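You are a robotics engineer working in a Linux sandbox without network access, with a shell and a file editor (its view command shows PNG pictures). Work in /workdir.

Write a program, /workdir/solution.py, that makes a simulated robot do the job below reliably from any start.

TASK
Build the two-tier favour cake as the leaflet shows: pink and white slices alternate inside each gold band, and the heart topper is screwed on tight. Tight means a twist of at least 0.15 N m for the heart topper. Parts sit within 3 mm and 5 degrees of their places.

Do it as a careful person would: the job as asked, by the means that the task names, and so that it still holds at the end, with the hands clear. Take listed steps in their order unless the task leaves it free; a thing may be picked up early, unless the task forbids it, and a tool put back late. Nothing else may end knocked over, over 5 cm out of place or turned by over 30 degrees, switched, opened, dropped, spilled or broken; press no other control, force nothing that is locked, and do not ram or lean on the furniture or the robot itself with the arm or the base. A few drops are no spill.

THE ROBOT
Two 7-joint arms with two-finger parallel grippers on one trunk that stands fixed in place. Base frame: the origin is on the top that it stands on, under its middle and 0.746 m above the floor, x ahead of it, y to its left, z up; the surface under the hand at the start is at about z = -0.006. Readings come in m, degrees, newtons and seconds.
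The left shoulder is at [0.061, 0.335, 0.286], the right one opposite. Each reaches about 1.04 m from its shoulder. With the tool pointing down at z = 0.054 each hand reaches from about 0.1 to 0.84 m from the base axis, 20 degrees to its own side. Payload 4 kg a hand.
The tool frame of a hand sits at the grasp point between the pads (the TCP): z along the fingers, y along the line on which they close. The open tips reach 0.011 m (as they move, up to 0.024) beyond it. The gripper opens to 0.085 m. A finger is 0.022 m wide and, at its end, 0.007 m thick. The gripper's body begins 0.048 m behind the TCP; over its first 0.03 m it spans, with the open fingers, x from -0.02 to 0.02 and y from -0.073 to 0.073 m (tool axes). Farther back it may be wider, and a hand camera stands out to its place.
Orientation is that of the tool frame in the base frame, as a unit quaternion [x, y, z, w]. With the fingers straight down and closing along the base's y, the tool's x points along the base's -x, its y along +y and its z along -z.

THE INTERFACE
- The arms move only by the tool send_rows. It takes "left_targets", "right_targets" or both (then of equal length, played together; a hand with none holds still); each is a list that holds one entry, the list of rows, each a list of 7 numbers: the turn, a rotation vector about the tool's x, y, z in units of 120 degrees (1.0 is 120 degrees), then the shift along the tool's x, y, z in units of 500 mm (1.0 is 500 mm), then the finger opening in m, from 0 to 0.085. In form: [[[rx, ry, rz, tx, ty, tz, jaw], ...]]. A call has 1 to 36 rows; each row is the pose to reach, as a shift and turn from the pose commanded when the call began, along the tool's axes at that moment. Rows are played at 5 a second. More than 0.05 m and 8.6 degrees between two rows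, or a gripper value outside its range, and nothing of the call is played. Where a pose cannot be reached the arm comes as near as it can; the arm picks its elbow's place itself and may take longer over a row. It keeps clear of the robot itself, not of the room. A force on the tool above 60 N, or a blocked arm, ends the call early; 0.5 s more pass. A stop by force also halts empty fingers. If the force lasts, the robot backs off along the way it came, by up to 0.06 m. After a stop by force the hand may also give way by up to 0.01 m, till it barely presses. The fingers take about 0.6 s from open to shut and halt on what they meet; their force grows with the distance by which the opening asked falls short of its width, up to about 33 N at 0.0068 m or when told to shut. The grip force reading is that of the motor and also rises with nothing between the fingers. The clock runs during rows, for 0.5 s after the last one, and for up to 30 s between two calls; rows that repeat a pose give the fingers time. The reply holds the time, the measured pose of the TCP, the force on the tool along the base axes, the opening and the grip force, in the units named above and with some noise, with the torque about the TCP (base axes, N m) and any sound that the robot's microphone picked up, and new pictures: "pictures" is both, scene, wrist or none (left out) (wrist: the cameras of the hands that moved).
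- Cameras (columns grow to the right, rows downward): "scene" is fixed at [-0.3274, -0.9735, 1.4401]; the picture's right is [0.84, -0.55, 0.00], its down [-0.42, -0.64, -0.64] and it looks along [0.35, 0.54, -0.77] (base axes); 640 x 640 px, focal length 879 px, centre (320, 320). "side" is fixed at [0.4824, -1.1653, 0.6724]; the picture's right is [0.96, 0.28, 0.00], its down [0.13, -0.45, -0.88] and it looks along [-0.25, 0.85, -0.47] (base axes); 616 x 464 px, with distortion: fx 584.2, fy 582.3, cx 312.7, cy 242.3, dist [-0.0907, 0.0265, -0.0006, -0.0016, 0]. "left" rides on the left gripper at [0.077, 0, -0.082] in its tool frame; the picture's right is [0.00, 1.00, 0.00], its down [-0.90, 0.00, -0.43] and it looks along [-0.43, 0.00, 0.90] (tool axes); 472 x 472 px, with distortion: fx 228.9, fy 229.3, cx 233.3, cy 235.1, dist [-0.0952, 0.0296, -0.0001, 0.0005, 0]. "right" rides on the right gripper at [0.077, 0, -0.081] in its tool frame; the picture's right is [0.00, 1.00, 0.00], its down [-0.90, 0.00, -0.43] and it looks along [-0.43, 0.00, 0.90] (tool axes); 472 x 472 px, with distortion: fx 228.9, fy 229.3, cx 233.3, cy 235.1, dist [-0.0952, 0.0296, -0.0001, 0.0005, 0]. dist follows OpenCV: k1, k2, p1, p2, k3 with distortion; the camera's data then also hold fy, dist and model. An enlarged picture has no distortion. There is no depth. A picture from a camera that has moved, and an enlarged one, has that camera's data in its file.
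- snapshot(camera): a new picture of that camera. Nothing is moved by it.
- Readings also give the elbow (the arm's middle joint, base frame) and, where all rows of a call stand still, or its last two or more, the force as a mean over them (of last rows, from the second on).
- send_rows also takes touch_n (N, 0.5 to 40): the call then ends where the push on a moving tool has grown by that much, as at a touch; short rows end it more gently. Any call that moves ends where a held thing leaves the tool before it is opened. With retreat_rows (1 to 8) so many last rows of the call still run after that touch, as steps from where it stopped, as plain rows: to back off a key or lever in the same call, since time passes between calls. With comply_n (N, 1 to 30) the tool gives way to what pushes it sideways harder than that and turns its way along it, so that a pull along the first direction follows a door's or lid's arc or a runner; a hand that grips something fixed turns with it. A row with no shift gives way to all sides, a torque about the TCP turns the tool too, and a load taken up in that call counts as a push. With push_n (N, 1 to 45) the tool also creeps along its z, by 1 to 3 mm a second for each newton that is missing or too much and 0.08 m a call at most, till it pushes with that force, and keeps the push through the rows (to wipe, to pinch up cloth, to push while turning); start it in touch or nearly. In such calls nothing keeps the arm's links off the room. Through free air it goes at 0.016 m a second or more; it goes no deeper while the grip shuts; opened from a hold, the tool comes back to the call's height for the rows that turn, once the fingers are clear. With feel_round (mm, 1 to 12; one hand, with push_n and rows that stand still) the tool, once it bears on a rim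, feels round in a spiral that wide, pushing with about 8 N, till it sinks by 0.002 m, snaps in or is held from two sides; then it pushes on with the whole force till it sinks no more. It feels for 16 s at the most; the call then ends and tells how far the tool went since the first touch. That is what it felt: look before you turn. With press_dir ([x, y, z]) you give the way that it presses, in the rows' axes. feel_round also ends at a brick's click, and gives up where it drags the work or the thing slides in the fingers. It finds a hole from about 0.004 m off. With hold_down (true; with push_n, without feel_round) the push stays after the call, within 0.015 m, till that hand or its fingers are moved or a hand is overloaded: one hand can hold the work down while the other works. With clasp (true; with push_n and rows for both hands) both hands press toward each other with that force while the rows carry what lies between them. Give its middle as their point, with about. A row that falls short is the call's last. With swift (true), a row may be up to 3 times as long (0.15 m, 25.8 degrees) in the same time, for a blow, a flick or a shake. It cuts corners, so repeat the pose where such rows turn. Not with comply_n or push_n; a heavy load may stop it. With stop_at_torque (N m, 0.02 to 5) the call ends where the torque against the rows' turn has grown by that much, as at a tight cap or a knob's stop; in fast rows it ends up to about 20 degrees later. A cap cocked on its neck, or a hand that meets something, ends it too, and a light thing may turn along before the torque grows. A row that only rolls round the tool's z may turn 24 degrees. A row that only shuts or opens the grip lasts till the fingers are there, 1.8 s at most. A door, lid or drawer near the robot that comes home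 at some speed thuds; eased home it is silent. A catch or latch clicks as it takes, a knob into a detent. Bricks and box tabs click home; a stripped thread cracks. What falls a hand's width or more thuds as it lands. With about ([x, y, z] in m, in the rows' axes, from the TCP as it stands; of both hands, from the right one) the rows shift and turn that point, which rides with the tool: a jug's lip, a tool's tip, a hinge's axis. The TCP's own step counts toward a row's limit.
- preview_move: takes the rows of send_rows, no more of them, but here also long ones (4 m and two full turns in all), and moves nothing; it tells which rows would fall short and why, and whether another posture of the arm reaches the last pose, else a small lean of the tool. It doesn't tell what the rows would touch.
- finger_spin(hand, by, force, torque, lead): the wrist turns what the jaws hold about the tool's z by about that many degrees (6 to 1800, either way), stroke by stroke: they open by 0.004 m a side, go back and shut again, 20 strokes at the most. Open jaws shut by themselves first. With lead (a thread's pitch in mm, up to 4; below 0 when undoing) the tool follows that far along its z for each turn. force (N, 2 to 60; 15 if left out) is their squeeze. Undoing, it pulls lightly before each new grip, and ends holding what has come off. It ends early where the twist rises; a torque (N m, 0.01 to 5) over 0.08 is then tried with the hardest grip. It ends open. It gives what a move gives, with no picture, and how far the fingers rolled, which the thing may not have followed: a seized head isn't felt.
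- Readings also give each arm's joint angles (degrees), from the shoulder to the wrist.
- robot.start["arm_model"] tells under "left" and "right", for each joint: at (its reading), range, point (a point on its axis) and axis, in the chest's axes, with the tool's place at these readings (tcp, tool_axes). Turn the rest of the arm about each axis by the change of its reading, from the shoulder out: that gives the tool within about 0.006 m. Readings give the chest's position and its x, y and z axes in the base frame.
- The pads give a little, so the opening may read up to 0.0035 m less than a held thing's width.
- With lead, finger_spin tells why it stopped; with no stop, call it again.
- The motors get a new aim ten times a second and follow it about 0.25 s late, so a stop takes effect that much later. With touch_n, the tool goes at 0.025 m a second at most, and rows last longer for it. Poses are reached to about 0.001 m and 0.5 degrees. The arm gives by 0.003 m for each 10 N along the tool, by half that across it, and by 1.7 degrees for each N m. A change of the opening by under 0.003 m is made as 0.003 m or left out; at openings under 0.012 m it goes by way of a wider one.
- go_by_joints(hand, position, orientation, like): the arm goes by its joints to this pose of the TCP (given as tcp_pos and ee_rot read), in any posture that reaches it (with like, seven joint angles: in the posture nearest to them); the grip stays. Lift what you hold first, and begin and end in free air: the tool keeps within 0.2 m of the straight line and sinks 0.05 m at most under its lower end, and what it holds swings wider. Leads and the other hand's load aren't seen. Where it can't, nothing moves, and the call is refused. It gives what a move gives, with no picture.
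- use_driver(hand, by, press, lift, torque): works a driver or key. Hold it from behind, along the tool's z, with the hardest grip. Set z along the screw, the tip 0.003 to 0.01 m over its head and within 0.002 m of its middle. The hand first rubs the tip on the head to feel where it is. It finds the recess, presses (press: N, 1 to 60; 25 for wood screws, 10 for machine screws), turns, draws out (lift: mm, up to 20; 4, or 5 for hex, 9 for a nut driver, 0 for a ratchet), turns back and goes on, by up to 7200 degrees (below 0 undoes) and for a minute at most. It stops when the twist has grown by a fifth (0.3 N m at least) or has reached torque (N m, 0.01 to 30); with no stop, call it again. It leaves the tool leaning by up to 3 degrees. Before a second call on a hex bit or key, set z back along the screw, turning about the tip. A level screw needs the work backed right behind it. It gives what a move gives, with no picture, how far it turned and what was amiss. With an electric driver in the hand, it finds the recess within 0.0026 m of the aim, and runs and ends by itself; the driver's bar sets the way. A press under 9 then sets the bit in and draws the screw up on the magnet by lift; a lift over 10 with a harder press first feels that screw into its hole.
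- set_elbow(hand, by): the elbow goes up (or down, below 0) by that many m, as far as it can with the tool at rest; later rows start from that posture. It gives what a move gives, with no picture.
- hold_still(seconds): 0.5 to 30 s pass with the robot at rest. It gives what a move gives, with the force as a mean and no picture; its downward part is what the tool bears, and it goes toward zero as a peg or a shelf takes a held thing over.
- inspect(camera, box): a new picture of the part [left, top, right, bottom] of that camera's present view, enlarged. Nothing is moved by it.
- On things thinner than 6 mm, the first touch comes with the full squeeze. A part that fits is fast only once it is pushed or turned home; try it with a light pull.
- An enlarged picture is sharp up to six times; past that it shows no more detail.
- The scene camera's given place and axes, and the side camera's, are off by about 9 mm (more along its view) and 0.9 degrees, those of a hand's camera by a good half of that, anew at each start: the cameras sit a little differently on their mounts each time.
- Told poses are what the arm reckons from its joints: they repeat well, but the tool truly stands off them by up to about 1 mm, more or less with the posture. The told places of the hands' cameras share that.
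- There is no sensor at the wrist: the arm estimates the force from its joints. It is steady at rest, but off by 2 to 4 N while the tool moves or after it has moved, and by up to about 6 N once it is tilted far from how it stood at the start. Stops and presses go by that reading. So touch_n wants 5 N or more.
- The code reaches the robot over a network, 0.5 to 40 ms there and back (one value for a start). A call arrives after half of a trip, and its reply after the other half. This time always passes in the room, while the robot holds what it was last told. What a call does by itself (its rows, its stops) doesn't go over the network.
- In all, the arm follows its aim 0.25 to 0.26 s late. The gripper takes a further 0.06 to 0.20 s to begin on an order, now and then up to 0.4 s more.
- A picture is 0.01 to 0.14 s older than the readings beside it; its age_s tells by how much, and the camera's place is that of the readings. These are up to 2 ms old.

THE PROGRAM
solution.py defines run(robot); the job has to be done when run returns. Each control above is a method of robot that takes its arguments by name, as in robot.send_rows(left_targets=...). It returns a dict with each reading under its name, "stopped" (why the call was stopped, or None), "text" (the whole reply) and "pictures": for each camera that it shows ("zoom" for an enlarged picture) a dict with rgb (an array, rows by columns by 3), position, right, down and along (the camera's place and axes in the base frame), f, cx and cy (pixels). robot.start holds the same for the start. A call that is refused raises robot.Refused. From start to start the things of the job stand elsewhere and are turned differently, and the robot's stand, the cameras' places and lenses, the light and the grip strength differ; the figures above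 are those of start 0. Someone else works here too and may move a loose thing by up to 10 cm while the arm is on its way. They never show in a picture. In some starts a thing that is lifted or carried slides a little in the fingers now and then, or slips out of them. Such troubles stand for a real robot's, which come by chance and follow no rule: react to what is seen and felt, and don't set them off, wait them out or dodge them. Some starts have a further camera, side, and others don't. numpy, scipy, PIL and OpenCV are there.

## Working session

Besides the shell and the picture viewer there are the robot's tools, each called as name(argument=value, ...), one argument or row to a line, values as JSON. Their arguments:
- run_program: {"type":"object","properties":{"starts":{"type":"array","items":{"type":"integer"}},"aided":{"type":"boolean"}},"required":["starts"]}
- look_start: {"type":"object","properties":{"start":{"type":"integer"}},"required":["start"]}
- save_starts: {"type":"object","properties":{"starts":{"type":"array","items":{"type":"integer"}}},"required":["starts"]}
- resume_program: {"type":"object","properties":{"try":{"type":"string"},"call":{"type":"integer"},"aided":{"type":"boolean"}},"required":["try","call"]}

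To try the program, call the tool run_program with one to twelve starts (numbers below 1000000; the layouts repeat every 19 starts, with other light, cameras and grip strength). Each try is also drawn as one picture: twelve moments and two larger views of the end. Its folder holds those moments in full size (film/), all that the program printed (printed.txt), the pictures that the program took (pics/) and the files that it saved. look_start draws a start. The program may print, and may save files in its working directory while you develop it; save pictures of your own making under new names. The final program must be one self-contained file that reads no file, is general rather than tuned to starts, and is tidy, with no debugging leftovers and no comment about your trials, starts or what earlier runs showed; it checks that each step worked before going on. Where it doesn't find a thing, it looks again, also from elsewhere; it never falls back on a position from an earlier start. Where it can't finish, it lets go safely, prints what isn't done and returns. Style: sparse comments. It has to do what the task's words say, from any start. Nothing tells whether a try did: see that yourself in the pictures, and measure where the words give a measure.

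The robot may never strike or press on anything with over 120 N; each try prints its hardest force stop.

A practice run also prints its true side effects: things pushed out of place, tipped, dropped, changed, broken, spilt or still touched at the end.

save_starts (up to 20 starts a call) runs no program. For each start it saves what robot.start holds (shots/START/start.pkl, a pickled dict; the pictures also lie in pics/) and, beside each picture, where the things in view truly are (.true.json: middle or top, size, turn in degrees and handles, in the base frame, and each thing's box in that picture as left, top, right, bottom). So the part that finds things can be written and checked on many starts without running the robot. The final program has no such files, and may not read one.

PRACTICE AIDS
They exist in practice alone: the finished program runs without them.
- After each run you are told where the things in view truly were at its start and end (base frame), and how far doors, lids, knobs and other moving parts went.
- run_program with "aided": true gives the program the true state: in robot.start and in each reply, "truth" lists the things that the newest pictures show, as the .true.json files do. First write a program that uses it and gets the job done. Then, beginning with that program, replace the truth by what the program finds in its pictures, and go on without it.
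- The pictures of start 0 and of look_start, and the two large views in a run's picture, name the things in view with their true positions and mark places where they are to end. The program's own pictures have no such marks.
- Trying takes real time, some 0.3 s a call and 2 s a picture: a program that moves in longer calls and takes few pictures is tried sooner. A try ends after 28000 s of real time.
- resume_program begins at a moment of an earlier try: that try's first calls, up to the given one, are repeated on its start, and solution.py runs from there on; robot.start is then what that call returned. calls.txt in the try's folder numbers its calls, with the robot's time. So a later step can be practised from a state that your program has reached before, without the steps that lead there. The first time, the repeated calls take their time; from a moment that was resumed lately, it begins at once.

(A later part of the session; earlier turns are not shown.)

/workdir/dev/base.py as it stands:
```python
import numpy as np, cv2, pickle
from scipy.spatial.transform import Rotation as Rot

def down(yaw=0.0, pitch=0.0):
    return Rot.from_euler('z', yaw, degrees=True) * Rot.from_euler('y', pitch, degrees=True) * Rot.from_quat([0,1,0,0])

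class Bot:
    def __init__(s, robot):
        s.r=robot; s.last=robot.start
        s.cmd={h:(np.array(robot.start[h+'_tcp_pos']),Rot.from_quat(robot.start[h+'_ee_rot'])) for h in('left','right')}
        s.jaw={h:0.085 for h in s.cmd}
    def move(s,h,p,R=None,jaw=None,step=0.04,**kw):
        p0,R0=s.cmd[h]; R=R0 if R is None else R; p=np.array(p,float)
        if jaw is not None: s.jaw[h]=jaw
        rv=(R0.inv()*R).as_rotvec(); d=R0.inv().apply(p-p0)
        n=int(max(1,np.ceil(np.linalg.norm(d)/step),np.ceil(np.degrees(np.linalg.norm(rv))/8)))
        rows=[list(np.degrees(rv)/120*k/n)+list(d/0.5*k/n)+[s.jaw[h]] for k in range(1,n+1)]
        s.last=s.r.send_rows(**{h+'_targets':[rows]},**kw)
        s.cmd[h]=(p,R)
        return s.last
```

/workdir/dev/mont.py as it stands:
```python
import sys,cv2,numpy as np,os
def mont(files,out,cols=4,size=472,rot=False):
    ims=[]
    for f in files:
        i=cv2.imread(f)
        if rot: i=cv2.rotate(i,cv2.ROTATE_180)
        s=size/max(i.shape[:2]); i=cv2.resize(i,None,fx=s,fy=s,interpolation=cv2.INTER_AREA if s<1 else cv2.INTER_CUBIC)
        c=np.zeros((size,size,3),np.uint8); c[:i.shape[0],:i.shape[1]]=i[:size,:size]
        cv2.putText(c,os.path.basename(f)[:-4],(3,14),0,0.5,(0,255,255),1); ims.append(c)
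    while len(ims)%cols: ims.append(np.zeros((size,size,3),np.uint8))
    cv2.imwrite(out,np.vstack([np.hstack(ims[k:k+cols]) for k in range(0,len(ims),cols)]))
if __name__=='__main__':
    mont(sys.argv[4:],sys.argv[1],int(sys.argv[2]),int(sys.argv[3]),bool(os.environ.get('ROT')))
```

View /workdir/dev/v.png

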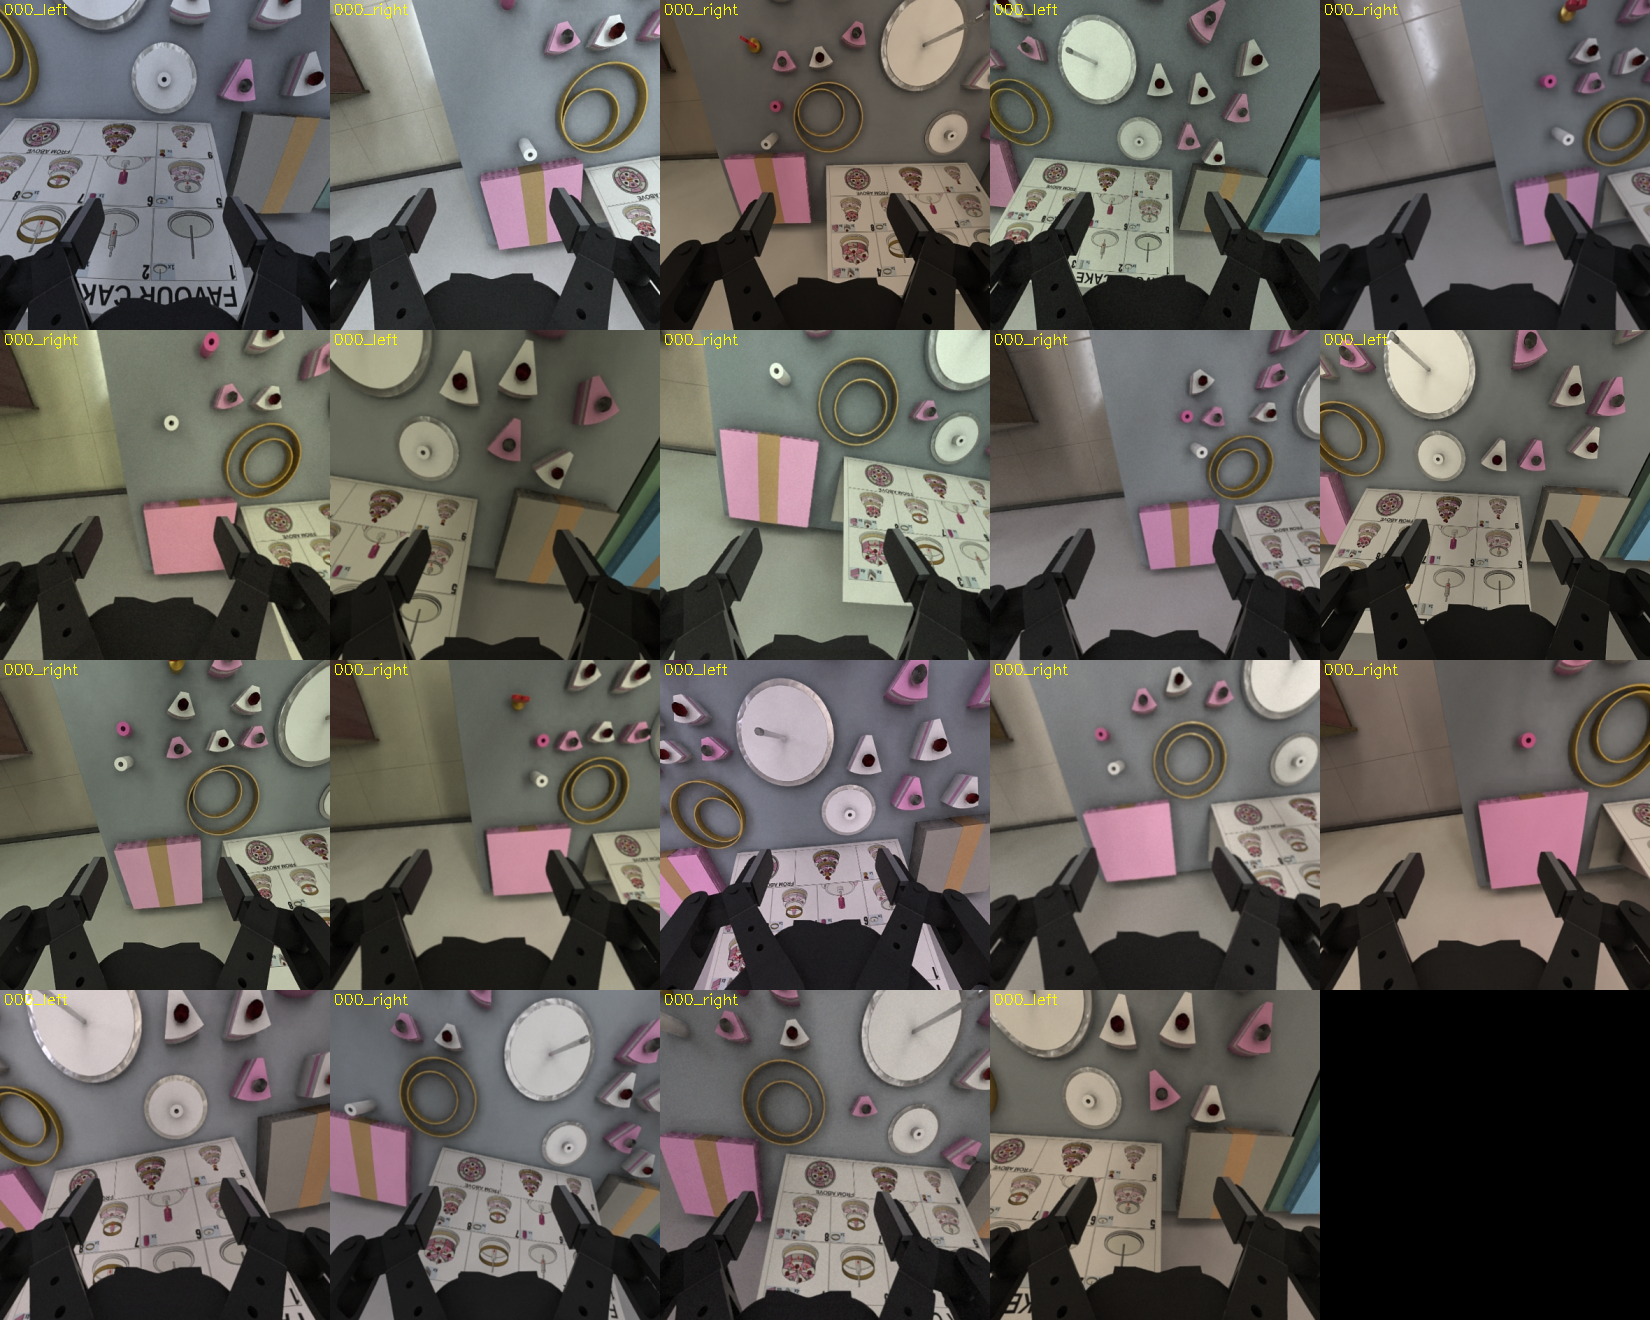

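View /workdir/dev/v2.png

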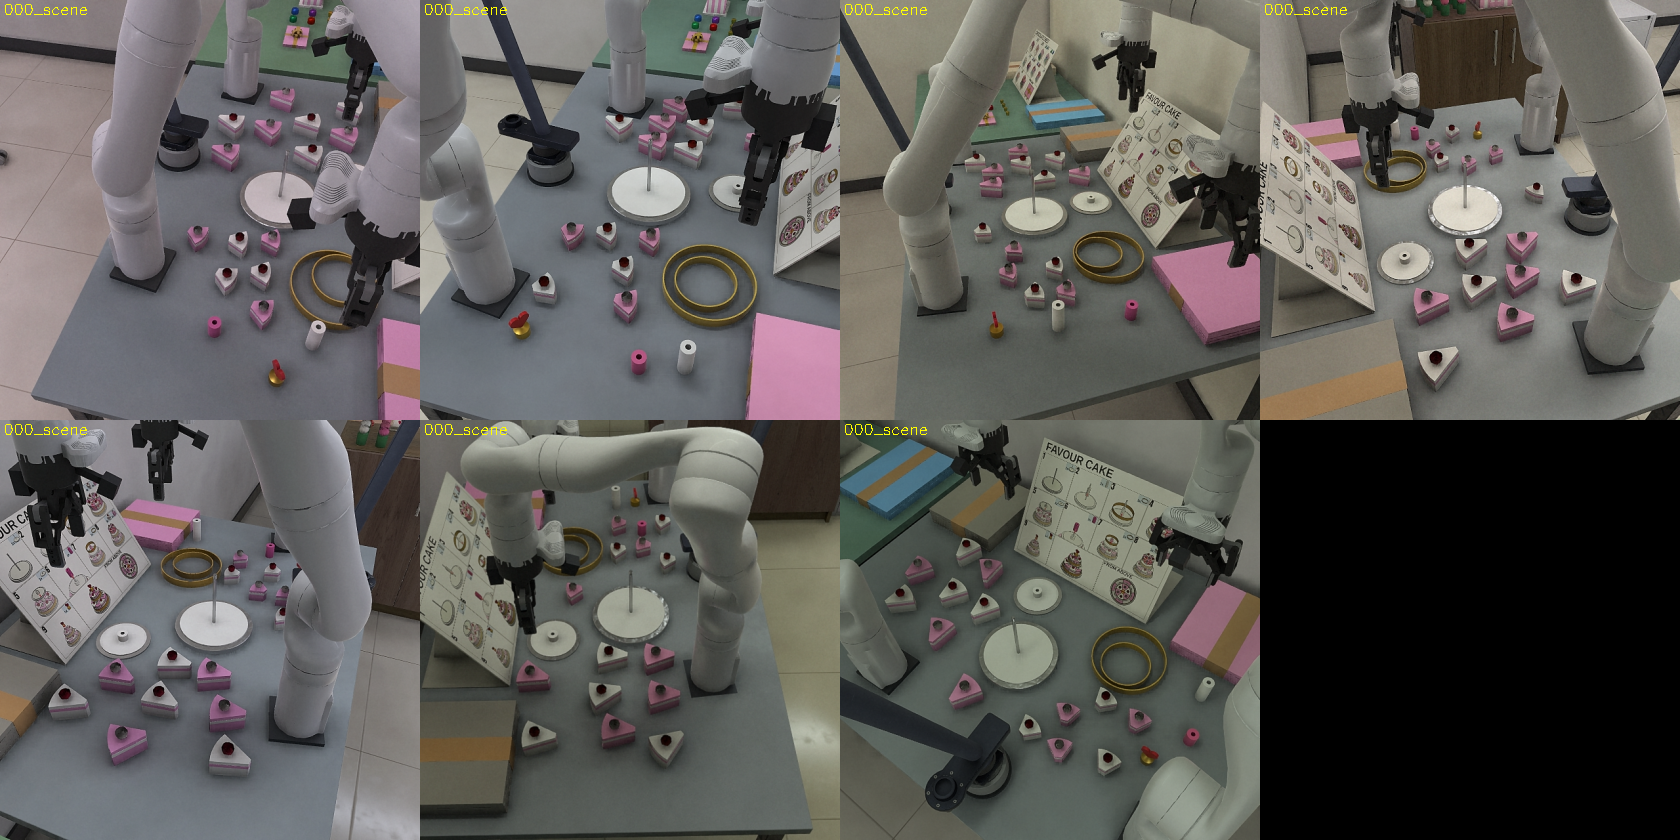

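```bash
cd /workdir; python - <<'E'
import pickle,numpy as np
from scipy.spatial.transform import Rotation as Rot
for s in range(19):
    d=pickle.load(open(f'shots/{s}/start.pkl','rb'))
    o=[]
    for h in('left','right'):
        c=d['pictures'][h]; R=Rot.from_quat(d[h+'_ee_rot']).inv()
        o.append(f"{c['f']} {c['rgb'].shape[:2]} {c.get('dist',[0])[0]} {np.round(R.apply(c['position']-d[h+'_tcp_pos']),4)} {np.round(R.apply(c['along']),3)} j7 {d[h+'_joint angles'][6]}")
    print(s,*o)
E
cat dev/base.py > solution.py; cat >> solution.py <<'E'

def proj(c,p):
    d=np.array(p)-c['position']; x=d@c['right']/(d@c['along']); y=d@c['down']/(d@c['along'])
    k=c.get('dist',[0,0]); r2=x*x+y*y; s=1+k[0]*r2+k[1]*r2*r2
    return c['cx']+c['f']*x*s, c['cy']+c.get('fy',c['f'])*y*s

def run(robot):
    b=Bot(robot)
    def zoom(h,r,p,half):
        c=r['pictures'][h]; u,v=proj(c,p); w=half/np.linalg.norm(np.array(p)-c['position'])*c['f']
        z=robot.inspect(camera=h,box=[int(u-w),int(v-w),int(u+w),int(v+w)]); print(z['text'], z['pictures']['zoom']['rgb'].shape)
    r=b.move('right',[0.35,-0.3,0.3],down(0))
    r=b.move('left',[0.35,0.15,0.22],down(0),jaw=0.022)
    r=b.move('right',[0.35,-0.1,0.35],down(90,-65),pictures='wrist')
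    print(r['text'])
    zoom('right',r,[0.35,0.15,0.30],0.15)
    r=b.move('left',[0.35,0.15,0.22],down(90),pictures='wrist')
    print(r['text'])
    r=b.move('right',[0.35,-0.1,0.35],down(90,-65),pictures='wrist')
    zoom('right',r,[0.35,0.15,0.30],0.15)
    zoom('right',r,[0.35,0.15,0.22],0.05)
    r=b.move('left',[0.35,0.15,0.22],down(90),jaw=0.0)
    r=b.move('left',[0.35,0.15,0.22],down(90),pictures='wrist')
E
```

```text
0 228.9 (472, 472) -0.0952 [ 0.0769  0.0001 -0.0809] [-0.431  0.001  0.902] j7 141.5 228.9 (472, 472) -0.0952 [ 0.0781 -0.0007 -0.081 ] [-0.431 -0.001  0.902] j7 136.5
1 228.9 (472, 472) -0.0952 [ 0.0771  0.0004 -0.0812] [-0.429 -0.001  0.903] j7 132.3 228.9 (472, 472) -0.0952 [ 0.0777 -0.0009 -0.0812] [-0.43  -0.     0.903] j7 -141.2
2 228.9 (472, 472) -0.0952 [ 0.077   0.0002 -0.0809] [-0.428  0.001  0.904] j7 149.9 228.9 (472, 472) -0.0952 [ 0.0777 -0.0005 -0.081 ] [-0.428 -0.     0.904] j7 141.6
3 228.9 (472, 472) -0.0952 [ 0.0772  0.0002 -0.0814] [-0.431  0.     0.902] j7 133.4 228.9 (472, 472) -0.0952 [ 0.0779 -0.0006 -0.081 ] [-0.432  0.001  0.902] j7 141.1
4 228.9 (472, 472) -0.0952 [ 0.0774  0.     -0.0812] [-0.431  0.004  0.902] j7 134.4 228.9 (472, 472) -0.0952 [ 0.0777 -0.001  -0.0811] [-0.43   0.003  0.903] j7 -136.3
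5 228.9 (472, 472) -0.0952 [ 0.0772  0.0002 -0.081 ] [-0.43  -0.001  0.903] j7 134.2 228.9 (472, 472) -0.0952 [ 0.0779 -0.0009 -0.0811] [-0.43  -0.     0.903] j7 -138.7
6 228.9 (472, 472) -0.0952 [ 0.0769  0.0005 -0.0809] [-0.43   0.001  0.903] j7 147.3 228.9 (472, 472) -0.0952 [ 0.078  -0.0006 -0.081 ] [-0.43   0.002  0.903] j7 141.4
7 228.9 (472, 472) -0.0952 [ 0.0769  0.0004 -0.0809] [-0.43  -0.003  0.903] j7 141.5 228.9 (472, 472) -0.0952 [ 0.0777 -0.0008 -0.0807] [-0.429 -0.002  0.903] j7 143.3
8 228.9 (472, 472) -0.0952 [ 0.0772  0.0001 -0.0809] [-0.432 -0.001  0.902] j7 131.5 228.9 (472, 472) -0.0952 [ 0.0777 -0.0009 -0.081 ] [-0.43  -0.001  0.903] j7 -142.7
9 228.9 (472, 472) -0.0952 [ 0.077   0.0005 -0.0811] [-0.43  -0.     0.902] j7 148.7 228.9 (472, 472) -0.0952 [ 0.078  -0.0006 -0.0809] [-0.43  -0.     0.903] j7 143.0
10 228.9 (472, 472) -0.0952 [ 0.0768  0.     -0.081 ] [-0.431  0.001  0.902] j7 132.6 228.9 (472, 472) -0.0952 [ 0.078  -0.0007 -0.081 ] [-0.43  -0.     0.903] j7 -135.8
11 228.9 (472, 472) -0.0952 [ 0.0768  0.     -0.0812] [-0.43  -0.001  0.903] j7 143.2 228.9 (472, 472) -0.0952 [ 0.0782 -0.0008 -0.081 ] [-0.43  -0.     0.903] j7 -140.7
12 228.9 (472, 472) -0.0952 [ 0.0766  0.0002 -0.0806] [-0.43   0.002  0.903] j7 132.1 228.9 (472, 472) -0.0952 [ 0.0781 -0.0008 -0.081 ] [-0.429  0.001  0.903] j7 -141.7
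13 228.9 (472, 472) -0.0952 [ 0.0772  0.0002 -0.0809] [-0.43   0.     0.903] j7 124.8 228.9 (472, 472) -0.0952 [ 0.0779 -0.0008 -0.0813] [-0.428 -0.     0.904] j7 140.3
14 228.9 (472, 472) -0.0952 [ 0.077   0.0002 -0.0809] [-0.432  0.001  0.902] j7 141.8 228.9 (472, 472) -0.0952 [ 0.078  -0.0007 -0.0806] [-0.431  0.001  0.902] j7 -139.4
15 228.9 (472, 472) -0.0952 [ 0.0771  0.0001 -0.081 ] [-0.432  0.     0.902] j7 135.9 228.9 (472, 472) -0.0952 [ 0.0783 -0.0008 -0.081 ] [-0.432  0.     0.902] j7 -141.9
16 228.9 (472, 472) -0.0952 [ 0.0771  0.0004 -0.081 ] [-0.429 -0.002  0.903] j7 151.6 228.9 (472, 472) -0.0952 [ 0.0779 -0.0008 -0.0809] [-0.431 -0.002  0.902] j7 134.6
17 228.9 (472, 472) -0.0952 [ 0.0767  0.0001 -0.0811] [-0.429  0.     0.903] j7 147.5 228.9 (472, 472) -0.0952 [ 0.0779 -0.0008 -0.0809] [-0.429 -0.     0.903] j7 134.3
18 228.9 (472, 472) -0.0952 [ 0.0769  0.0001 -0.0811] [-0.43  -0.001  0.903] j7 139.9 228.9 (472, 472) -0.0952 [ 0.078  -0.0007 -0.081 ] [-0.431 -0.001  0.903] j7 141.4
```

run_program(
  starts=[0],
)

```text
start 0: the program ran to its end; ended at 12 s after 10 calls; force stops 0; side effects: none; picture: runs/004_start0/film.png
truly, at the start (base frame, m): cake board middle [0.271, -0.012, 0.07], turned -93.0 degrees; long white pillar middle [0.398, -0.397, 0.027], turned -64.0 degrees; large gold band middle [0.394, -0.233, 0.004], turned -93.0 degrees; silver tier plate middle [0.444, 0.09, 0.005], turned -93.0 degrees; short pink pillar middle [0.15, -0.344, 0.012], turned -72.0 degrees; small gold band middle [0.374, -0.227, 0.003], turned -83.0 degrees; large pink cake slice middle [0.229, 0.135, 0.023], turned -99.0 degrees; large white cake slice middle [0.096, 0.223, 0.023], turned -97.0 degrees; large pink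 cake slice middle [0.213, 0.246, 0.023], turned -58.0 degrees; large white cake slice middle [0.321, 0.133, 0.023], turned -96.0 degrees; large pink cake slice middle [0.245, 0.369, 0.023], turned -114.0 degrees; large white cake slice middle [0.327, 0.267, 0.023], turned -90.0 degrees; large pink cake slice middle [0.446, 0.227, 0.023], turned -95.0 degrees; large white cake slice middle [0.433, 0.345, 0.023], turned -74.0 degrees; small pink cake slice middle [0.078, -0.138, 0.018], turned -102.0 degrees; small white cake slice middle [0.189, -0.156, 0.018], turned -77.0 degrees
truly, at the end (base frame, m): cake board middle [0.271, -0.012, 0.07], turned -93.0 degrees; long white pillar middle [0.398, -0.397, 0.027], turned -64.0 degrees; large gold band middle [0.394, -0.233, 0.004], turned -93.0 degrees; silver tier plate middle [0.444, 0.09, 0.005], turned -93.0 degrees; short pink pillar middle [0.15, -0.344, 0.012], turned -72.0 degrees; small gold band middle [0.374, -0.227, 0.003], turned -83.0 degrees; large pink cake slice middle [0.229, 0.135, 0.023], turned -99.0 degrees; large white cake slice middle [0.096, 0.223, 0.023], turned -97.0 degrees; large pink cake slice middle [0.213, 0.246, 0.023], turned -58.0 degrees; large white cake slice middle [0.321, 0.133, 0.023], turned -96.0 degrees; large pink cake slice middle [0.245, 0.369, 0.023], turned -114.0 degrees; large white cake slice middle [0.327, 0.267, 0.023], turned -90.0 degrees; large pink cake slice middle [0.446, 0.227, 0.023], turned -95.0 degrees; large white cake slice middle [0.433, 0.345, 0.023], turned -74.0 degrees; small pink cake slice middle [0.078, -0.138, 0.018], turned -102.0 degrees; small white cake slice middle [0.189, -0.156, 0.018], turned -77.0 degrees
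time_s: 6.2
left_tcp_pos: [0.3495, 0.1501, 0.22]
left_ee_rot: [0.001, 1.0, 0.002, -0.001]
left_wrist_force: [1.1, 0.0, 2.1]
left_ft_torque: [0.05, 0.22, -0.14]
left_grip_width: 0.0223
left_gripper_force: 0.0
left_joint angles: [4.3, 13.3, -33.0, 111.3, 8.6, 58.0, 138.9]
left_elbow: [0.1542, 0.3291, 0.696]
right_tcp_pos: [0.35, -0.0999, 0.3497]
right_ee_rot: [0.596, -0.596, -0.381, -0.38]
right_wrist_force: [0.4, -1.8, -0.8]
right_ft_torque: [0.37, -0.1, 0.5]
right_grip_width: 0.0852
right_gripper_force: 0.1
right_joint angles: [-38.8, 93.7, -141.0, 124.0, 64.6, 67.9, 175.3]
right_elbow: [0.3772, -0.6061, 0.263]
right joints allow a turn about the tool's z of: [360.0, -10.0]
chest position: [-0.0001, 0.0001, 0.2858]
chest axes: [[1.0, 0.0, 0.0], [0.0, 1.0, 0.0], [0.0, 0.0, 1.0]]
2.36 times; it has an f, cx and cy of its own (472, 472, 3)
time_s: 9.1
left_tcp_pos: [0.3504, 0.1497, 0.2195]
left_ee_rot: [-0.707, 0.707, 0.003, -0.001]
left_wrist_force: [-0.3, 0.3, -0.1]
left_ft_torque: [-0.02, 0.22, 0.08]
left_grip_width: 0.0223
left_gripper_force: 0.1
left_joint angles: [16.1, 11.8, -18.3, 111.4, 4.2, 57.7, 53.7]
left_elbow: [0.1422, 0.312, 0.698]
right_tcp_pos: [0.3502, -0.1, 0.3497]
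right_ee_rot: [-0.596, 0.597, 0.38, 0.379]
right_wrist_force: [0.5, -2.0, -0.7]
right_ft_torque: [0.34, -0.11, 0.5]
right_grip_width: 0.0852
right_gripper_force: 0.0
right_joint angles: [-38.8, 93.5, -140.9, 123.9, 64.4, 67.9, 175.4]
right_elbow: [0.377, -0.607, 0.264]
left joints allow a turn about the tool's z of: [190.0, -240.0]
chest position: [-0.0001, 0.0001, 0.2858]
chest axes: [[1.0, 0.0, 0.0], [0.0, 1.0, 0.0], [0.0, 0.0, 1.0]]
2.36 times; it has an f, cx and cy of its own (472, 472, 3)
7.43 times; it has an f, cx and cy of its own (472, 472, 3)
```

```bash
cd /workdir; ls runs/004_start0/pics/; python dev/mont.py dev/v.png 3 600 runs/004_start0/pics/0{0[1-9],1?}_{zoom,left}.png 2>&1 | tail -1; python - <<'E'
import sys,glob; sys.path.insert(0,'/workdir/dev')
from mont import mont
f=[x for x in sorted(glob.glob('/workdir/runs/004_start0/pics/*.png')) if '000_' not in x and 'right' not in x]
mont(f,'/workdir/dev/v.png',3,600)
E
```

```text
000_left.json
000_left.png
000_right.json
000_right.png
000_scene.json
000_scene.png
000_side.json
000_side.png
003_right.json
003_right.png
005_zoom.json
005_zoom.png
006_left.json
006_left.png
007_right.json
007_right.png
008_zoom.json
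008_zoom.png
009_zoom.json
009_zoom.png
011_left.json
011_left.png
AttributeError: 'NoneType' object has no attribute 'shape'
```

View /workdir/dev/v.png

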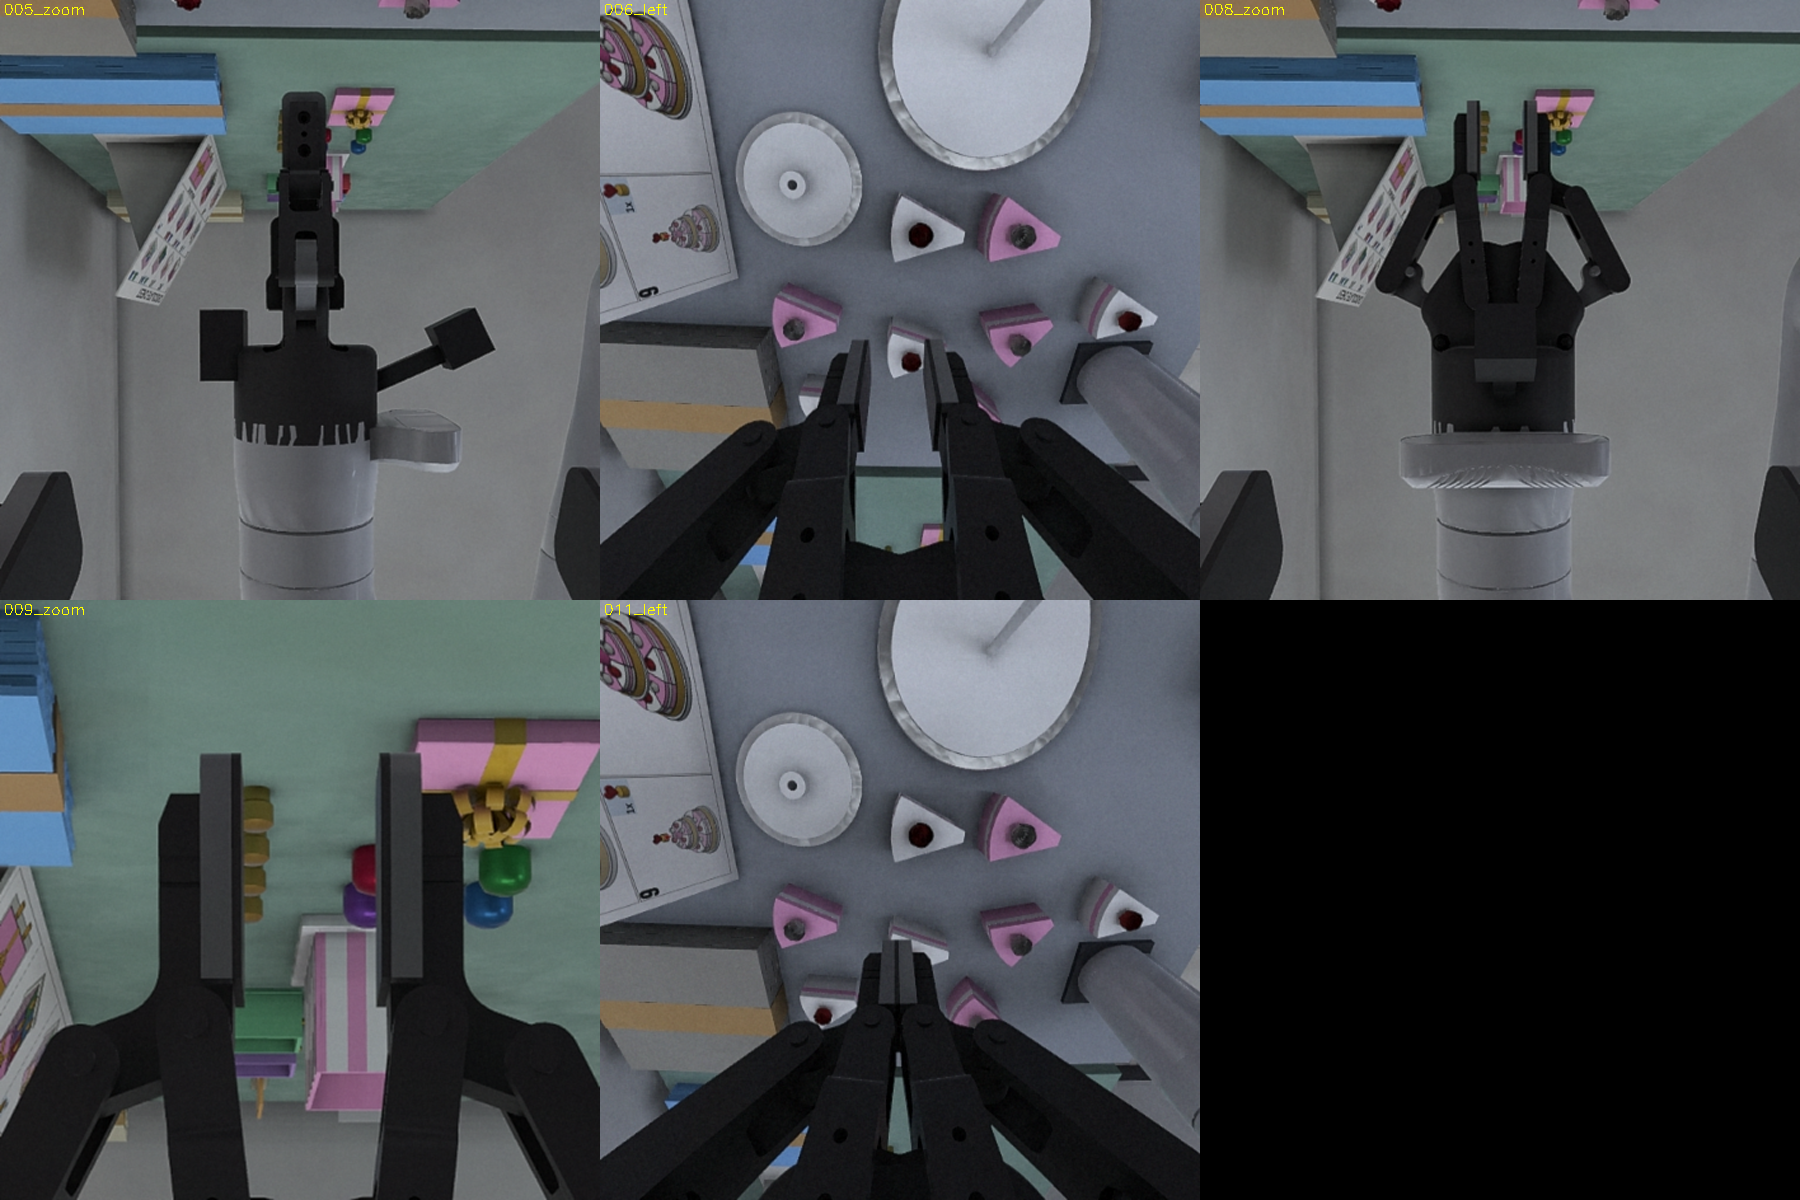

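```bash
cd /workdir; cat > dev/base.py <<'E'
import numpy as np, cv2, pickle
from scipy.spatial.transform import Rotation as Rot

def tool(yaw=180.0, tilt=0.0):
    "yaw: direction of camera side; tilt>0 leans the wrist away from the camera side"
    return Rot.from_euler('z', yaw-180, degrees=True) * Rot.from_euler('y', tilt, degrees=True) * Rot.from_quat([0,1,0,0])

def proj(c,p):
    d=np.array(p)-c['position']; x=d@c['right']/(d@c['along']); y=d@c['down']/(d@c['along'])
    k=c.get('dist',[0,0]); r2=x*x+y*y; s=1+k[0]*r2+k[1]*r2*r2
    return c['cx']+c['f']*x*s, c['cy']+c.get('fy',c['f'])*y*s

class Bot:
    def __init__(s, robot):
        s.r=robot; s.last=robot.start; s.jaw={'left':0.085,'right':0.085}; s.log=[]
    def pose(s,h): return np.array(s.last[h+'_tcp_pos']),Rot.from_quat(s.last[h+'_ee_rot'])
    def rows(s,h,p,R,step=0.04,hold=0):
        p0,R0=s.pose(h); R=R0 if R is None else R; p=np.array(p,float)
        rv=(R0.inv()*R).as_rotvec(); d=R0.inv().apply(p-p0)
        n=int(max(1,np.ceil(np.linalg.norm(d)/step),np.ceil(np.degrees(np.linalg.norm(rv))/8)))
        rows=[list(np.degrees(rv)/120*k/n)+list(d/0.5*k/n)+[s.jaw[h]] for k in range(1,n+1)]
        return rows+[rows[-1]]*hold
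    def move(s,h,p,R=None,jaw=None,step=0.04,hold=0,**kw):
        if jaw is not None: s.jaw[h]=jaw
        s.last=s.r.send_rows(**{h+'_targets':[s.rows(h,p,R,step,hold)]},**kw)
        if s.last['stopped'] or 'reach' in s.last['text']: print('!!',s.last['stopped'],[l for l in s.last['text'].split('\n') if 'reach' in l])
        return s.last
    def shot(s,h,tag,p=None,half=None):
        if p is None: z=s.r.snapshot(camera=h); pic=z['pictures'][h]; s.cam=pic
        else:
            c=s.cam; u,v=proj(c,p); w=max(36,half/((np.array(p)-c['position'])@c['along'])*c['f'])
            z=s.r.inspect(camera=h,box=[int(np.clip(k,0,472)) for k in(u-w,v-w,u+w,v+w)]); pic=z['pictures']['zoom']
        s.log.append(dict(tag=tag,hand=h,pic=pic,read={k:v for k,v in s.last.items() if k not in('pictures','text')}))
    def save(s): pickle.dump(s.log,open('log.pkl','wb'))
E
cat dev/base.py > solution.py; cat >> solution.py <<'E'

def run(robot):
    b=Bot(robot)
    b.move('right',[0.35,-0.5,0.3],tool(180))
    b.move('left',[0.35,0.15,0.25],tool(180))
    for k in range(4):
        z=robot.snapshot(camera='left'); c=z['pictures']['left']
        print([x for x in z if x!='pictures'] if k==0 else '', c['position'],c['right'],c['along'],c['age_s'])
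        r=robot.hold_still(seconds=0.5); print(r['left_tcp_pos'],r['left_ee_rot'],r['left_wrist_force'],r['left_ft_torque'],r['left_grip_width'])
    p=np.array([0.35,0.15,0.25])
    for d in ([.0003,0,0],[.0003,0,0],[.0003,0,0],[-.0003,0,0],[-.0003,0,0],[0,.0005,0],[0,-.0005,0],[0,0,-0.002],[0,0,-.05],[0,0,.05],[.1,0,0],[-.1,0,0]):
        p0=b.pose('left')[0]; r=b.move('left',p0+d); e1=(b.pose('left')[0]-p0-d)*1e3
        b.last=robot.hold_still(seconds=0.5)
        print(d,np.round(e1,2),np.round((b.pose('left')[0]-p0-d)*1e3,2),r['left_wrist_force'],r['left_ft_torque'],b.last['left_ee_rot'])
    for p,R in (([0.096,0.223,0.08],tool(180)),([0.096,0.223,0.08],tool(180,35)),([0.213,0.246,0.08],tool(180)),([0.213,0.246,0.08],tool(180,25)),([0.08,0.03,0.08],tool(180)),([0.08,0.03,0.08],tool(180,25)),([0.15,-0.344,0.08],tool(270))):
        r=robot.preview_move(left_targets=[b.rows('left',p,R)]); print(p,{k:v for k,v in r.items()})
E
```

```text
(no output)
```

run_program(
  starts=[0],
)

```text
start 0: the program ran to its end; ended at 32 s after 41 calls; force stops 0; side effects: none; picture: runs/005_start0/film.png
truly, at the start (base frame, m): cake board middle [0.271, -0.012, 0.07], turned -93.0 degrees; long white pillar middle [0.398, -0.397, 0.027], turned -64.0 degrees; large gold band middle [0.394, -0.233, 0.004], turned -93.0 degrees; silver tier plate middle [0.444, 0.09, 0.005], turned -93.0 degrees; short pink pillar middle [0.15, -0.344, 0.012], turned -72.0 degrees; small gold band middle [0.374, -0.227, 0.003], turned -83.0 degrees; large pink cake slice middle [0.229, 0.135, 0.023], turned -99.0 degrees; large white cake slice middle [0.096, 0.223, 0.023], turned -97.0 degrees; large pink cake slice middle [0.213, 0.246, 0.023], turned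 -58.0 degrees; large white cake slice middle [0.321, 0.133, 0.023], turned -96.0 degrees; large pink cake slice middle [0.245, 0.369, 0.023], turned -114.0 degrees; large white cake slice middle [0.327, 0.267, 0.023], turned -90.0 degrees; large pink cake slice middle [0.446, 0.227, 0.023], turned -95.0 degrees; large white cake slice middle [0.433, 0.345, 0.023], turned -74.0 degrees; small pink cake slice middle [0.078, -0.138, 0.018], turned -102.0 degrees; small white cake slice middle [0.189, -0.156, 0.018], turned -77.0 degrees
truly, at the end (base frame, m): cake board middle [0.271, -0.012, 0.07], turned -93.0 degrees; long white pillar middle [0.398, -0.397, 0.027], turned -64.0 degrees; large gold band middle [0.394, -0.233, 0.004], turned -93.0 degrees; silver tier plate middle [0.444, 0.09, 0.005], turned -93.0 degrees; short pink pillar middle [0.15, -0.344, 0.012], turned -72.0 degrees; small gold band middle [0.374, -0.227, 0.003], turned -83.0 degrees; large pink cake slice middle [0.229, 0.135, 0.023], turned -99.0 degrees; large white cake slice middle [0.096, 0.223, 0.023], turned -97.0 degrees; large pink cake slice middle [0.213, 0.246, 0.023], turned -58.0 degrees; large white cake slice middle [0.321, 0.133, 0.023], turned -96.0 degrees; large pink cake slice middle [0.245, 0.369, 0.023], turned -114.0 degrees; large white cake slice middle [0.327, 0.267, 0.023], turned -90.0 degrees; large pink cake slice middle [0.446, 0.227, 0.023], turned -95.0 degrees; large white cake slice middle [0.433, 0.345, 0.023], turned -74.0 degrees; small pink cake slice middle [0.078, -0.138, 0.018], turned -102.0 degrees; small white cake slice middle [0.189, -0.156, 0.018], turned -77.0 degrees
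-0.15, 0.04, -0.08] [0.0, 1.0, 0.001, 0.0]
[0.096, 0.223, 0.08] {'stopped': None, 'text': 'left hand would fall short: row 6, 7, 8 (row 6: joint 4 at its end (1 is at the shoulder); short by 0.023 m and 0.0 degrees; no clear posture reaches the last pose from here; it does with the tool turned by [21.0, 21.0, 0.0] degrees about the base axes)', 'left hand would fall short': 'row 6, 7, 8 (row 6: joint 4 at its end (1 is at the shoulder); short by 0.023 m and 0.0 degrees; no clear posture reaches the last pose from here; it does with the tool turned by [21.0, 21.0, 0.0] degrees about the base axes)', 'pictures': {}}
[0.096, 0.223, 0.08] {'stopped': None, 'text': 'every row is in reach', 'every row is in reach': '', 'pictures': {}}
[0.213, 0.246, 0.08] {'stopped': None, 'text': 'left hand would fall short: row 6 (row 6: joint 4 at its end (1 is at the shoulder); short by 0.036 m and 0.0 degrees; no clear posture reaches the last pose from here; it does with the tool turned by [0.0, 15.0, 0.0] degrees about the base axes)', 'left hand would fall short': 'row 6 (row 6: joint 4 at its end (1 is at the shoulder); short by 0.036 m and 0.0 degrees; no clear posture reaches the last pose from here; it does with the tool turned by [0.0, 15.0, 0.0] degrees about the base axes)', 'pictures': {}}
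[0.213, 0.246, 0.08] {'stopped': None, 'text': 'every row is in reach', 'every row is in reach': '', 'pictures': {}}
[0.08, 0.03, 0.08] {'stopped': None, 'text': "left hand would fall short: row 9 (row 9: the arm would meet the robot's body; short by 0.004 m and 0.0 degrees; no clear posture reaches the last pose from here; it does with the tool turned by [-15.0, 0.0, 0.0] degrees about the base axes)", 'left hand would fall short': "row 9 (row 9: the arm would meet the robot's body; short by 0.004 m and 0.0 degrees; no clear posture reaches the last pose from here; it does with the tool turned by [-15.0, 0.0, 0.0] degrees about the base axes)", 'pictures': {}}
[0.08, 0.03, 0.08] {'stopped': None, 'text': 'every row is in reach', 'every row is in reach': '', 'pictures': {}}
[0.15, -0.344, 0.08] {'stopped': None, 'text': 'left hand would fall short: row 12, 13, 14 (row 12: the arm would meet the other arm; short by 0.011 m and 2.0 degrees; no clear posture reaches the last pose from here)', 'left hand would fall short': 'row 12, 13, 14 (row 12: the arm would meet the other arm; short by 0.011 m and 2.0 degrees; no clear posture reaches the last pose from here)', 'pictures': {}}
```

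```bash
cd /workdir; head -20 runs/005_start0/printed.txt | cut -c1-400
```

```text
['stopped', 'text', 'taken'] [0.2728 0.1495 0.3307] [3.0e-04 1.0e+00 3.2e-03] [ 0.4304  0.0028 -0.9026] 0.137
[0.3497, 0.1497, 0.2497] [0.0, 1.0, 0.001, 0.0] [-0.5, -1.3, -0.3] [-0.01, 0.12, -0.01] 0.0852
 [0.2729 0.1495 0.3307] [2.0e-04 1.0e+00 3.1e-03] [ 0.4304  0.0027 -0.9026] 0.117
[0.3498, 0.1496, 0.2497] [0.0, 1.0, 0.001, 0.0] [-0.5, -1.3, -0.3] [-0.01, 0.12, 0.0] 0.0852
 [0.2729 0.1495 0.3307] [2.0e-04 1.0e+00 3.2e-03] [ 0.4305  0.0028 -0.9025] 0.13
[0.3498, 0.1496, 0.2497] [0.0, 1.0, 0.001, 0.0] [-0.5, -1.3, -0.4] [-0.01, 0.11, 0.0] 0.0852
 [0.2729 0.1495 0.3307] [2.0e-04 1.0e+00 3.1e-03] [ 0.4305  0.0027 -0.9025] 0.109
[0.3498, 0.1496, 0.2497] [0.0, 1.0, 0.001, 0.0] [-0.5, -1.3, -0.3] [-0.01, 0.11, 0.0] 0.0852
[0.0003, 0, 0] [-0.3  0.  -0.2] [-0.3  0.  -0.1] [0.1, -0.9, 0.9] [0.03, 0.09, -0.03] [0.0, 1.0, 0.001, 0.0]
[0.0003, 0, 0] [-0.3  0.   0. ] [-0.3  0.   0. ] [0.1, -0.9, 0.8] [0.03, 0.1, -0.03] [0.0, 1.0, 0.001, 0.0]
[0.0003, 0, 0] [0.3 0.8 0.1] [0.3 0.7 0.1] [-0.6, -0.6, -0.3] [-0.03, 0.03, 0.1] [0.0, 1.0, 0.001, 0.0]
[-0.0003, 0, 0] [0.3 0.  0. ] [0.3 0.  0. ] [-0.6, -0.6, -0.3] [-0.03, 0.03, 0.1] [0.0, 1.0, 0.001, 0.0]
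[-0.0003, 0, 0] [0.3 0.  0. ] [0.3 0.  0. ] [-0.5, -0.6, -0.3] [-0.02, 0.04, 0.1] [0.0, 1.0, 0.001, 0.0]
[0, 0.0005, 0] [ 0.  -0.5  0. ] [ 0.  -0.5  0. ] [-0.6, -0.6, -0.3] [-0.03, 0.03, 0.11] [0.0, 1.0, 0.001, 0.0]
[0, -0.0005, 0] [0.  0.5 0. ] [0.  0.5 0. ] [-0.6, -0.6, -0.3] [-0.03, 0.03, 0.11] [0.0, 1.0, 0.001, 0.0]
[0, 0, -0.002] [ 0.  -0.8  0.5] [ 0.  -0.6  0.5] [-1.3, 0.6, -1.0] [-0.25, 0.07, 0.22] [0.0, 1.0, 0.001, 0.0]
[0, 0, -0.05] [-0.1 -0.6 -0. ] [-0.3 -0.5  0.4] [-1.0, -1.4, 1.6] [0.16, 0.15, -0.15] [0.0, 1.0, 0.001, 0.0]
[0, 0, 0.05] [-0.3  0.6 -0. ] [-0.5  0.7 -0.6] [1.4, 0.0, 1.4] [-0.3, 0.48, -0.25] [0.0, 1.0, 0.001, 0.0]
[0.1, 0, 0] [ 0.7  0.3 -0.1] [0.6 0.4 0. ] [0.5, -0.9, 1.4] [-0.09, 0.17, -0.13] [0.0, 1.0, 0.001, 0.0]
[-0.1, 0, 0] [-0.2 -0.6  0.2] [ 0.  -0.5  0. ] [0.7, 0.2, 0.1] [-0.15, 0.04, -0.08] [0.0, 1.0, 0.001, 0.0]
```

```bash
cd /workdir; cat dev/base.py > solution.py; cat >> solution.py <<'E'

def run(robot):
    b=Bot(robot)
    yawnow={'left':180,'right':180}
    def look(h,name,p,half,yaw,tilt,dist,off=12):
        R=tool(yaw,tilt); a=np.radians(25.5-off)
        d=R.apply([-np.sin(a),0,np.cos(a)])
        tcp=np.array(p)-dist*d-R.apply([0.077,0,-0.081])
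        while abs(yaw-yawnow[h])>120:
            yawnow[h]+=np.sign(yaw-yawnow[h])*100
            q=b.pose(h)[0]; b.move(h,[q[0],q[1],max(q[2],0.2)],tool(yawnow[h]))
        yawnow[h]=yaw
        q=b.pose(h)[0]
        if np.linalg.norm(q[:2]-tcp[:2])>0.02 and min(q[2],tcp[2])<0.19:
            b.move(h,[q[0],q[1],max(q[2],0.19)]); b.move(h,[tcp[0],tcp[1],max(tcp[2],0.19)],R)
        b.move(h,tcp,R,hold=2)
        b.shot(h,name+' wide'); b.shot(h,name,p,half)
    b.move('right',[0.3,-0.6,0.3],tool(180))
    B=[0.271,-0.012,0.005]; P=[0.444,0.09,0.005]
    for yaw,tilt in ((180,0),(180,25),(270,0),(360,0),(360,20),(450,0)):
        look('left','board',B,0.11,yaw,tilt,0.27)
        b.shot('left','rod',[0.271,-0.012,0.135],0.03)
    for yaw,tilt in ((450,0),(270,0),(180,0),(180,-30)):
        look('left','plate',P,0.075,yaw,tilt,0.2 if tilt==0 else 0.25)
    for yaw,tilt in ((180,10),(270,0),(360,0),(360,-30),(450,-20)):
        look('left','large',[0.327,0.267,0.035],0.05,yaw,tilt,0.17 if tilt>=0 else 0.22)
    b.move('left',[0.35,0.3,0.25]); b.move('left',[0.35,0.4,0.3],tool(360)); b.move('left',[0.3,0.6,0.3],tool(270))
    b.move('right',[0.3,-0.3,0.3],tool(180))
    for yaw,tilt in ((180,0),(180,25),(90,0),(0,0),(0,20),(-90,0)):
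        look('right','board',B,0.11,yaw,tilt,0.27)
        b.shot('right','rod',[0.271,-0.012,0.135],0.03)
    for yaw,tilt in ((-90,0),(0,0),(90,0),(180,0),(180,-25)):
        look('right','bands',[0.394,-0.233,0.01],0.1,yaw,tilt,0.25)
    for yaw,tilt in ((180,20),(90,0),(0,0),(0,-35),(-90,0)):
        look('right','small',[0.189,-0.156,0.03],0.04,yaw,tilt,0.18 if tilt>=0 else 0.22)
    for yaw,tilt in ((-90,-10),(0,0),(90,-30),(180,0)):
        look('right','pillar',[0.398,-0.397,0.04],0.045,yaw,tilt,0.17 if tilt>=0 else 0.22)
    for yaw,tilt in ((180,25),(90,0),(0,0),(0,-40),(-90,-40)):
        look('right','topper',[0.29,-0.43,0.02],0.045,yaw,tilt,0.18 if tilt>=0 else 0.24)
    b.save()
E
```

```text
(no output)
```

run_program(
  starts=[0],
)

```text
start 0: the program ran to its end; ended at 197 s after 214 calls; force stops 0; side effects: none; picture: runs/006_start0/film.png
truly, at the start (base frame, m): cake board middle [0.271, -0.012, 0.07], turned -93.0 degrees; long white pillar middle [0.398, -0.397, 0.027], turned -64.0 degrees; large gold band middle [0.394, -0.233, 0.004], turned -93.0 degrees; silver tier plate middle [0.444, 0.09, 0.005], turned -93.0 degrees; short pink pillar middle [0.15, -0.344, 0.012], turned -72.0 degrees; small gold band middle [0.374, -0.227, 0.003], turned -83.0 degrees; large pink cake slice middle [0.229, 0.135, 0.023], turned -99.0 degrees; large white cake slice middle [0.096, 0.223, 0.023], turned -97.0 degrees; large pink cake slice middle [0.213, 0.246, 0.023], turned -58.0 degrees; large white cake slice middle [0.321, 0.133, 0.023], turned -96.0 degrees; large pink cake slice middle [0.245, 0.369, 0.023], turned -114.0 degrees; large white cake slice middle [0.327, 0.267, 0.023], turned -90.0 degrees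; large pink cake slice middle [0.446, 0.227, 0.023], turned -95.0 degrees; large white cake slice middle [0.433, 0.345, 0.023], turned -74.0 degrees; small pink cake slice middle [0.078, -0.138, 0.018], turned -102.0 degrees; small white cake slice middle [0.189, -0.156, 0.018], turned -77.0 degrees
truly, at the end (base frame, m): cake board middle [0.271, -0.012, 0.07], turned -93.0 degrees; long white pillar middle [0.398, -0.397, 0.027], turned -64.0 degrees; large gold band middle [0.394, -0.233, 0.004], turned -93.0 degrees; silver tier plate middle [0.444, 0.09, 0.005], turned -93.0 degrees; short pink pillar middle [0.15, -0.344, 0.012], turned -72.0 degrees; small gold band middle [0.374, -0.227, 0.003], turned -83.0 degrees; large pink cake slice middle [0.229, 0.135, 0.023], turned -99.0 degrees; large white cake slice middle [0.096, 0.223, 0.023], turned -97.0 degrees; large pink cake slice middle [0.213, 0.246, 0.023], turned -58.0 degrees; large white cake slice middle [0.321, 0.133, 0.023], turned -96.0 degrees; large pink cake slice middle [0.245, 0.369, 0.023], turned -114.0 degrees; large white cake slice middle [0.327, 0.267, 0.023], turned -90.0 degrees; large pink cake slice middle [0.446, 0.227, 0.023], turned -95.0 degrees; large white cake slice middle [0.433, 0.345, 0.023], turned -74.0 degrees; small pink cake slice middle [0.078, -0.138, 0.018], turned -102.0 degrees; small white cake slice middle [0.189, -0.156, 0.018], turned -77.0 degrees
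```

```bash
cd /workdir; ls runs/006_start0; cat runs/006_start0/printed.txt | cut -c1-300; python - <<'E'
import pickle,cv2,numpy as np
L=pickle.load(open('runs/006_start0/log.pkl','rb'))
ims=[]
for i,e in enumerate(L):
    if 'wide' in e['tag']: continue
    im=e['pic']['rgb'][...,::-1].copy(); c=np.zeros((472,472,3),np.uint8); c[:im.shape[0],:im.shape[1]]=im[:472,:472]
    c=cv2.resize(c,(200,200),interpolation=cv2.INTER_AREA); cv2.putText(c,str(i),(2,14),0,0.5,(0,255,255),1); ims.append(c)
while len(ims)%9: ims.append(ims[0]*0)
cv2.imwrite('dev/v.png',np.vstack([np.hstack(ims[k:k+9]) for k in range(0,len(ims),9)]))
E
```

```text
calls.txt
film
film.png
log.pkl
pics
printed.txt
solution.py
```

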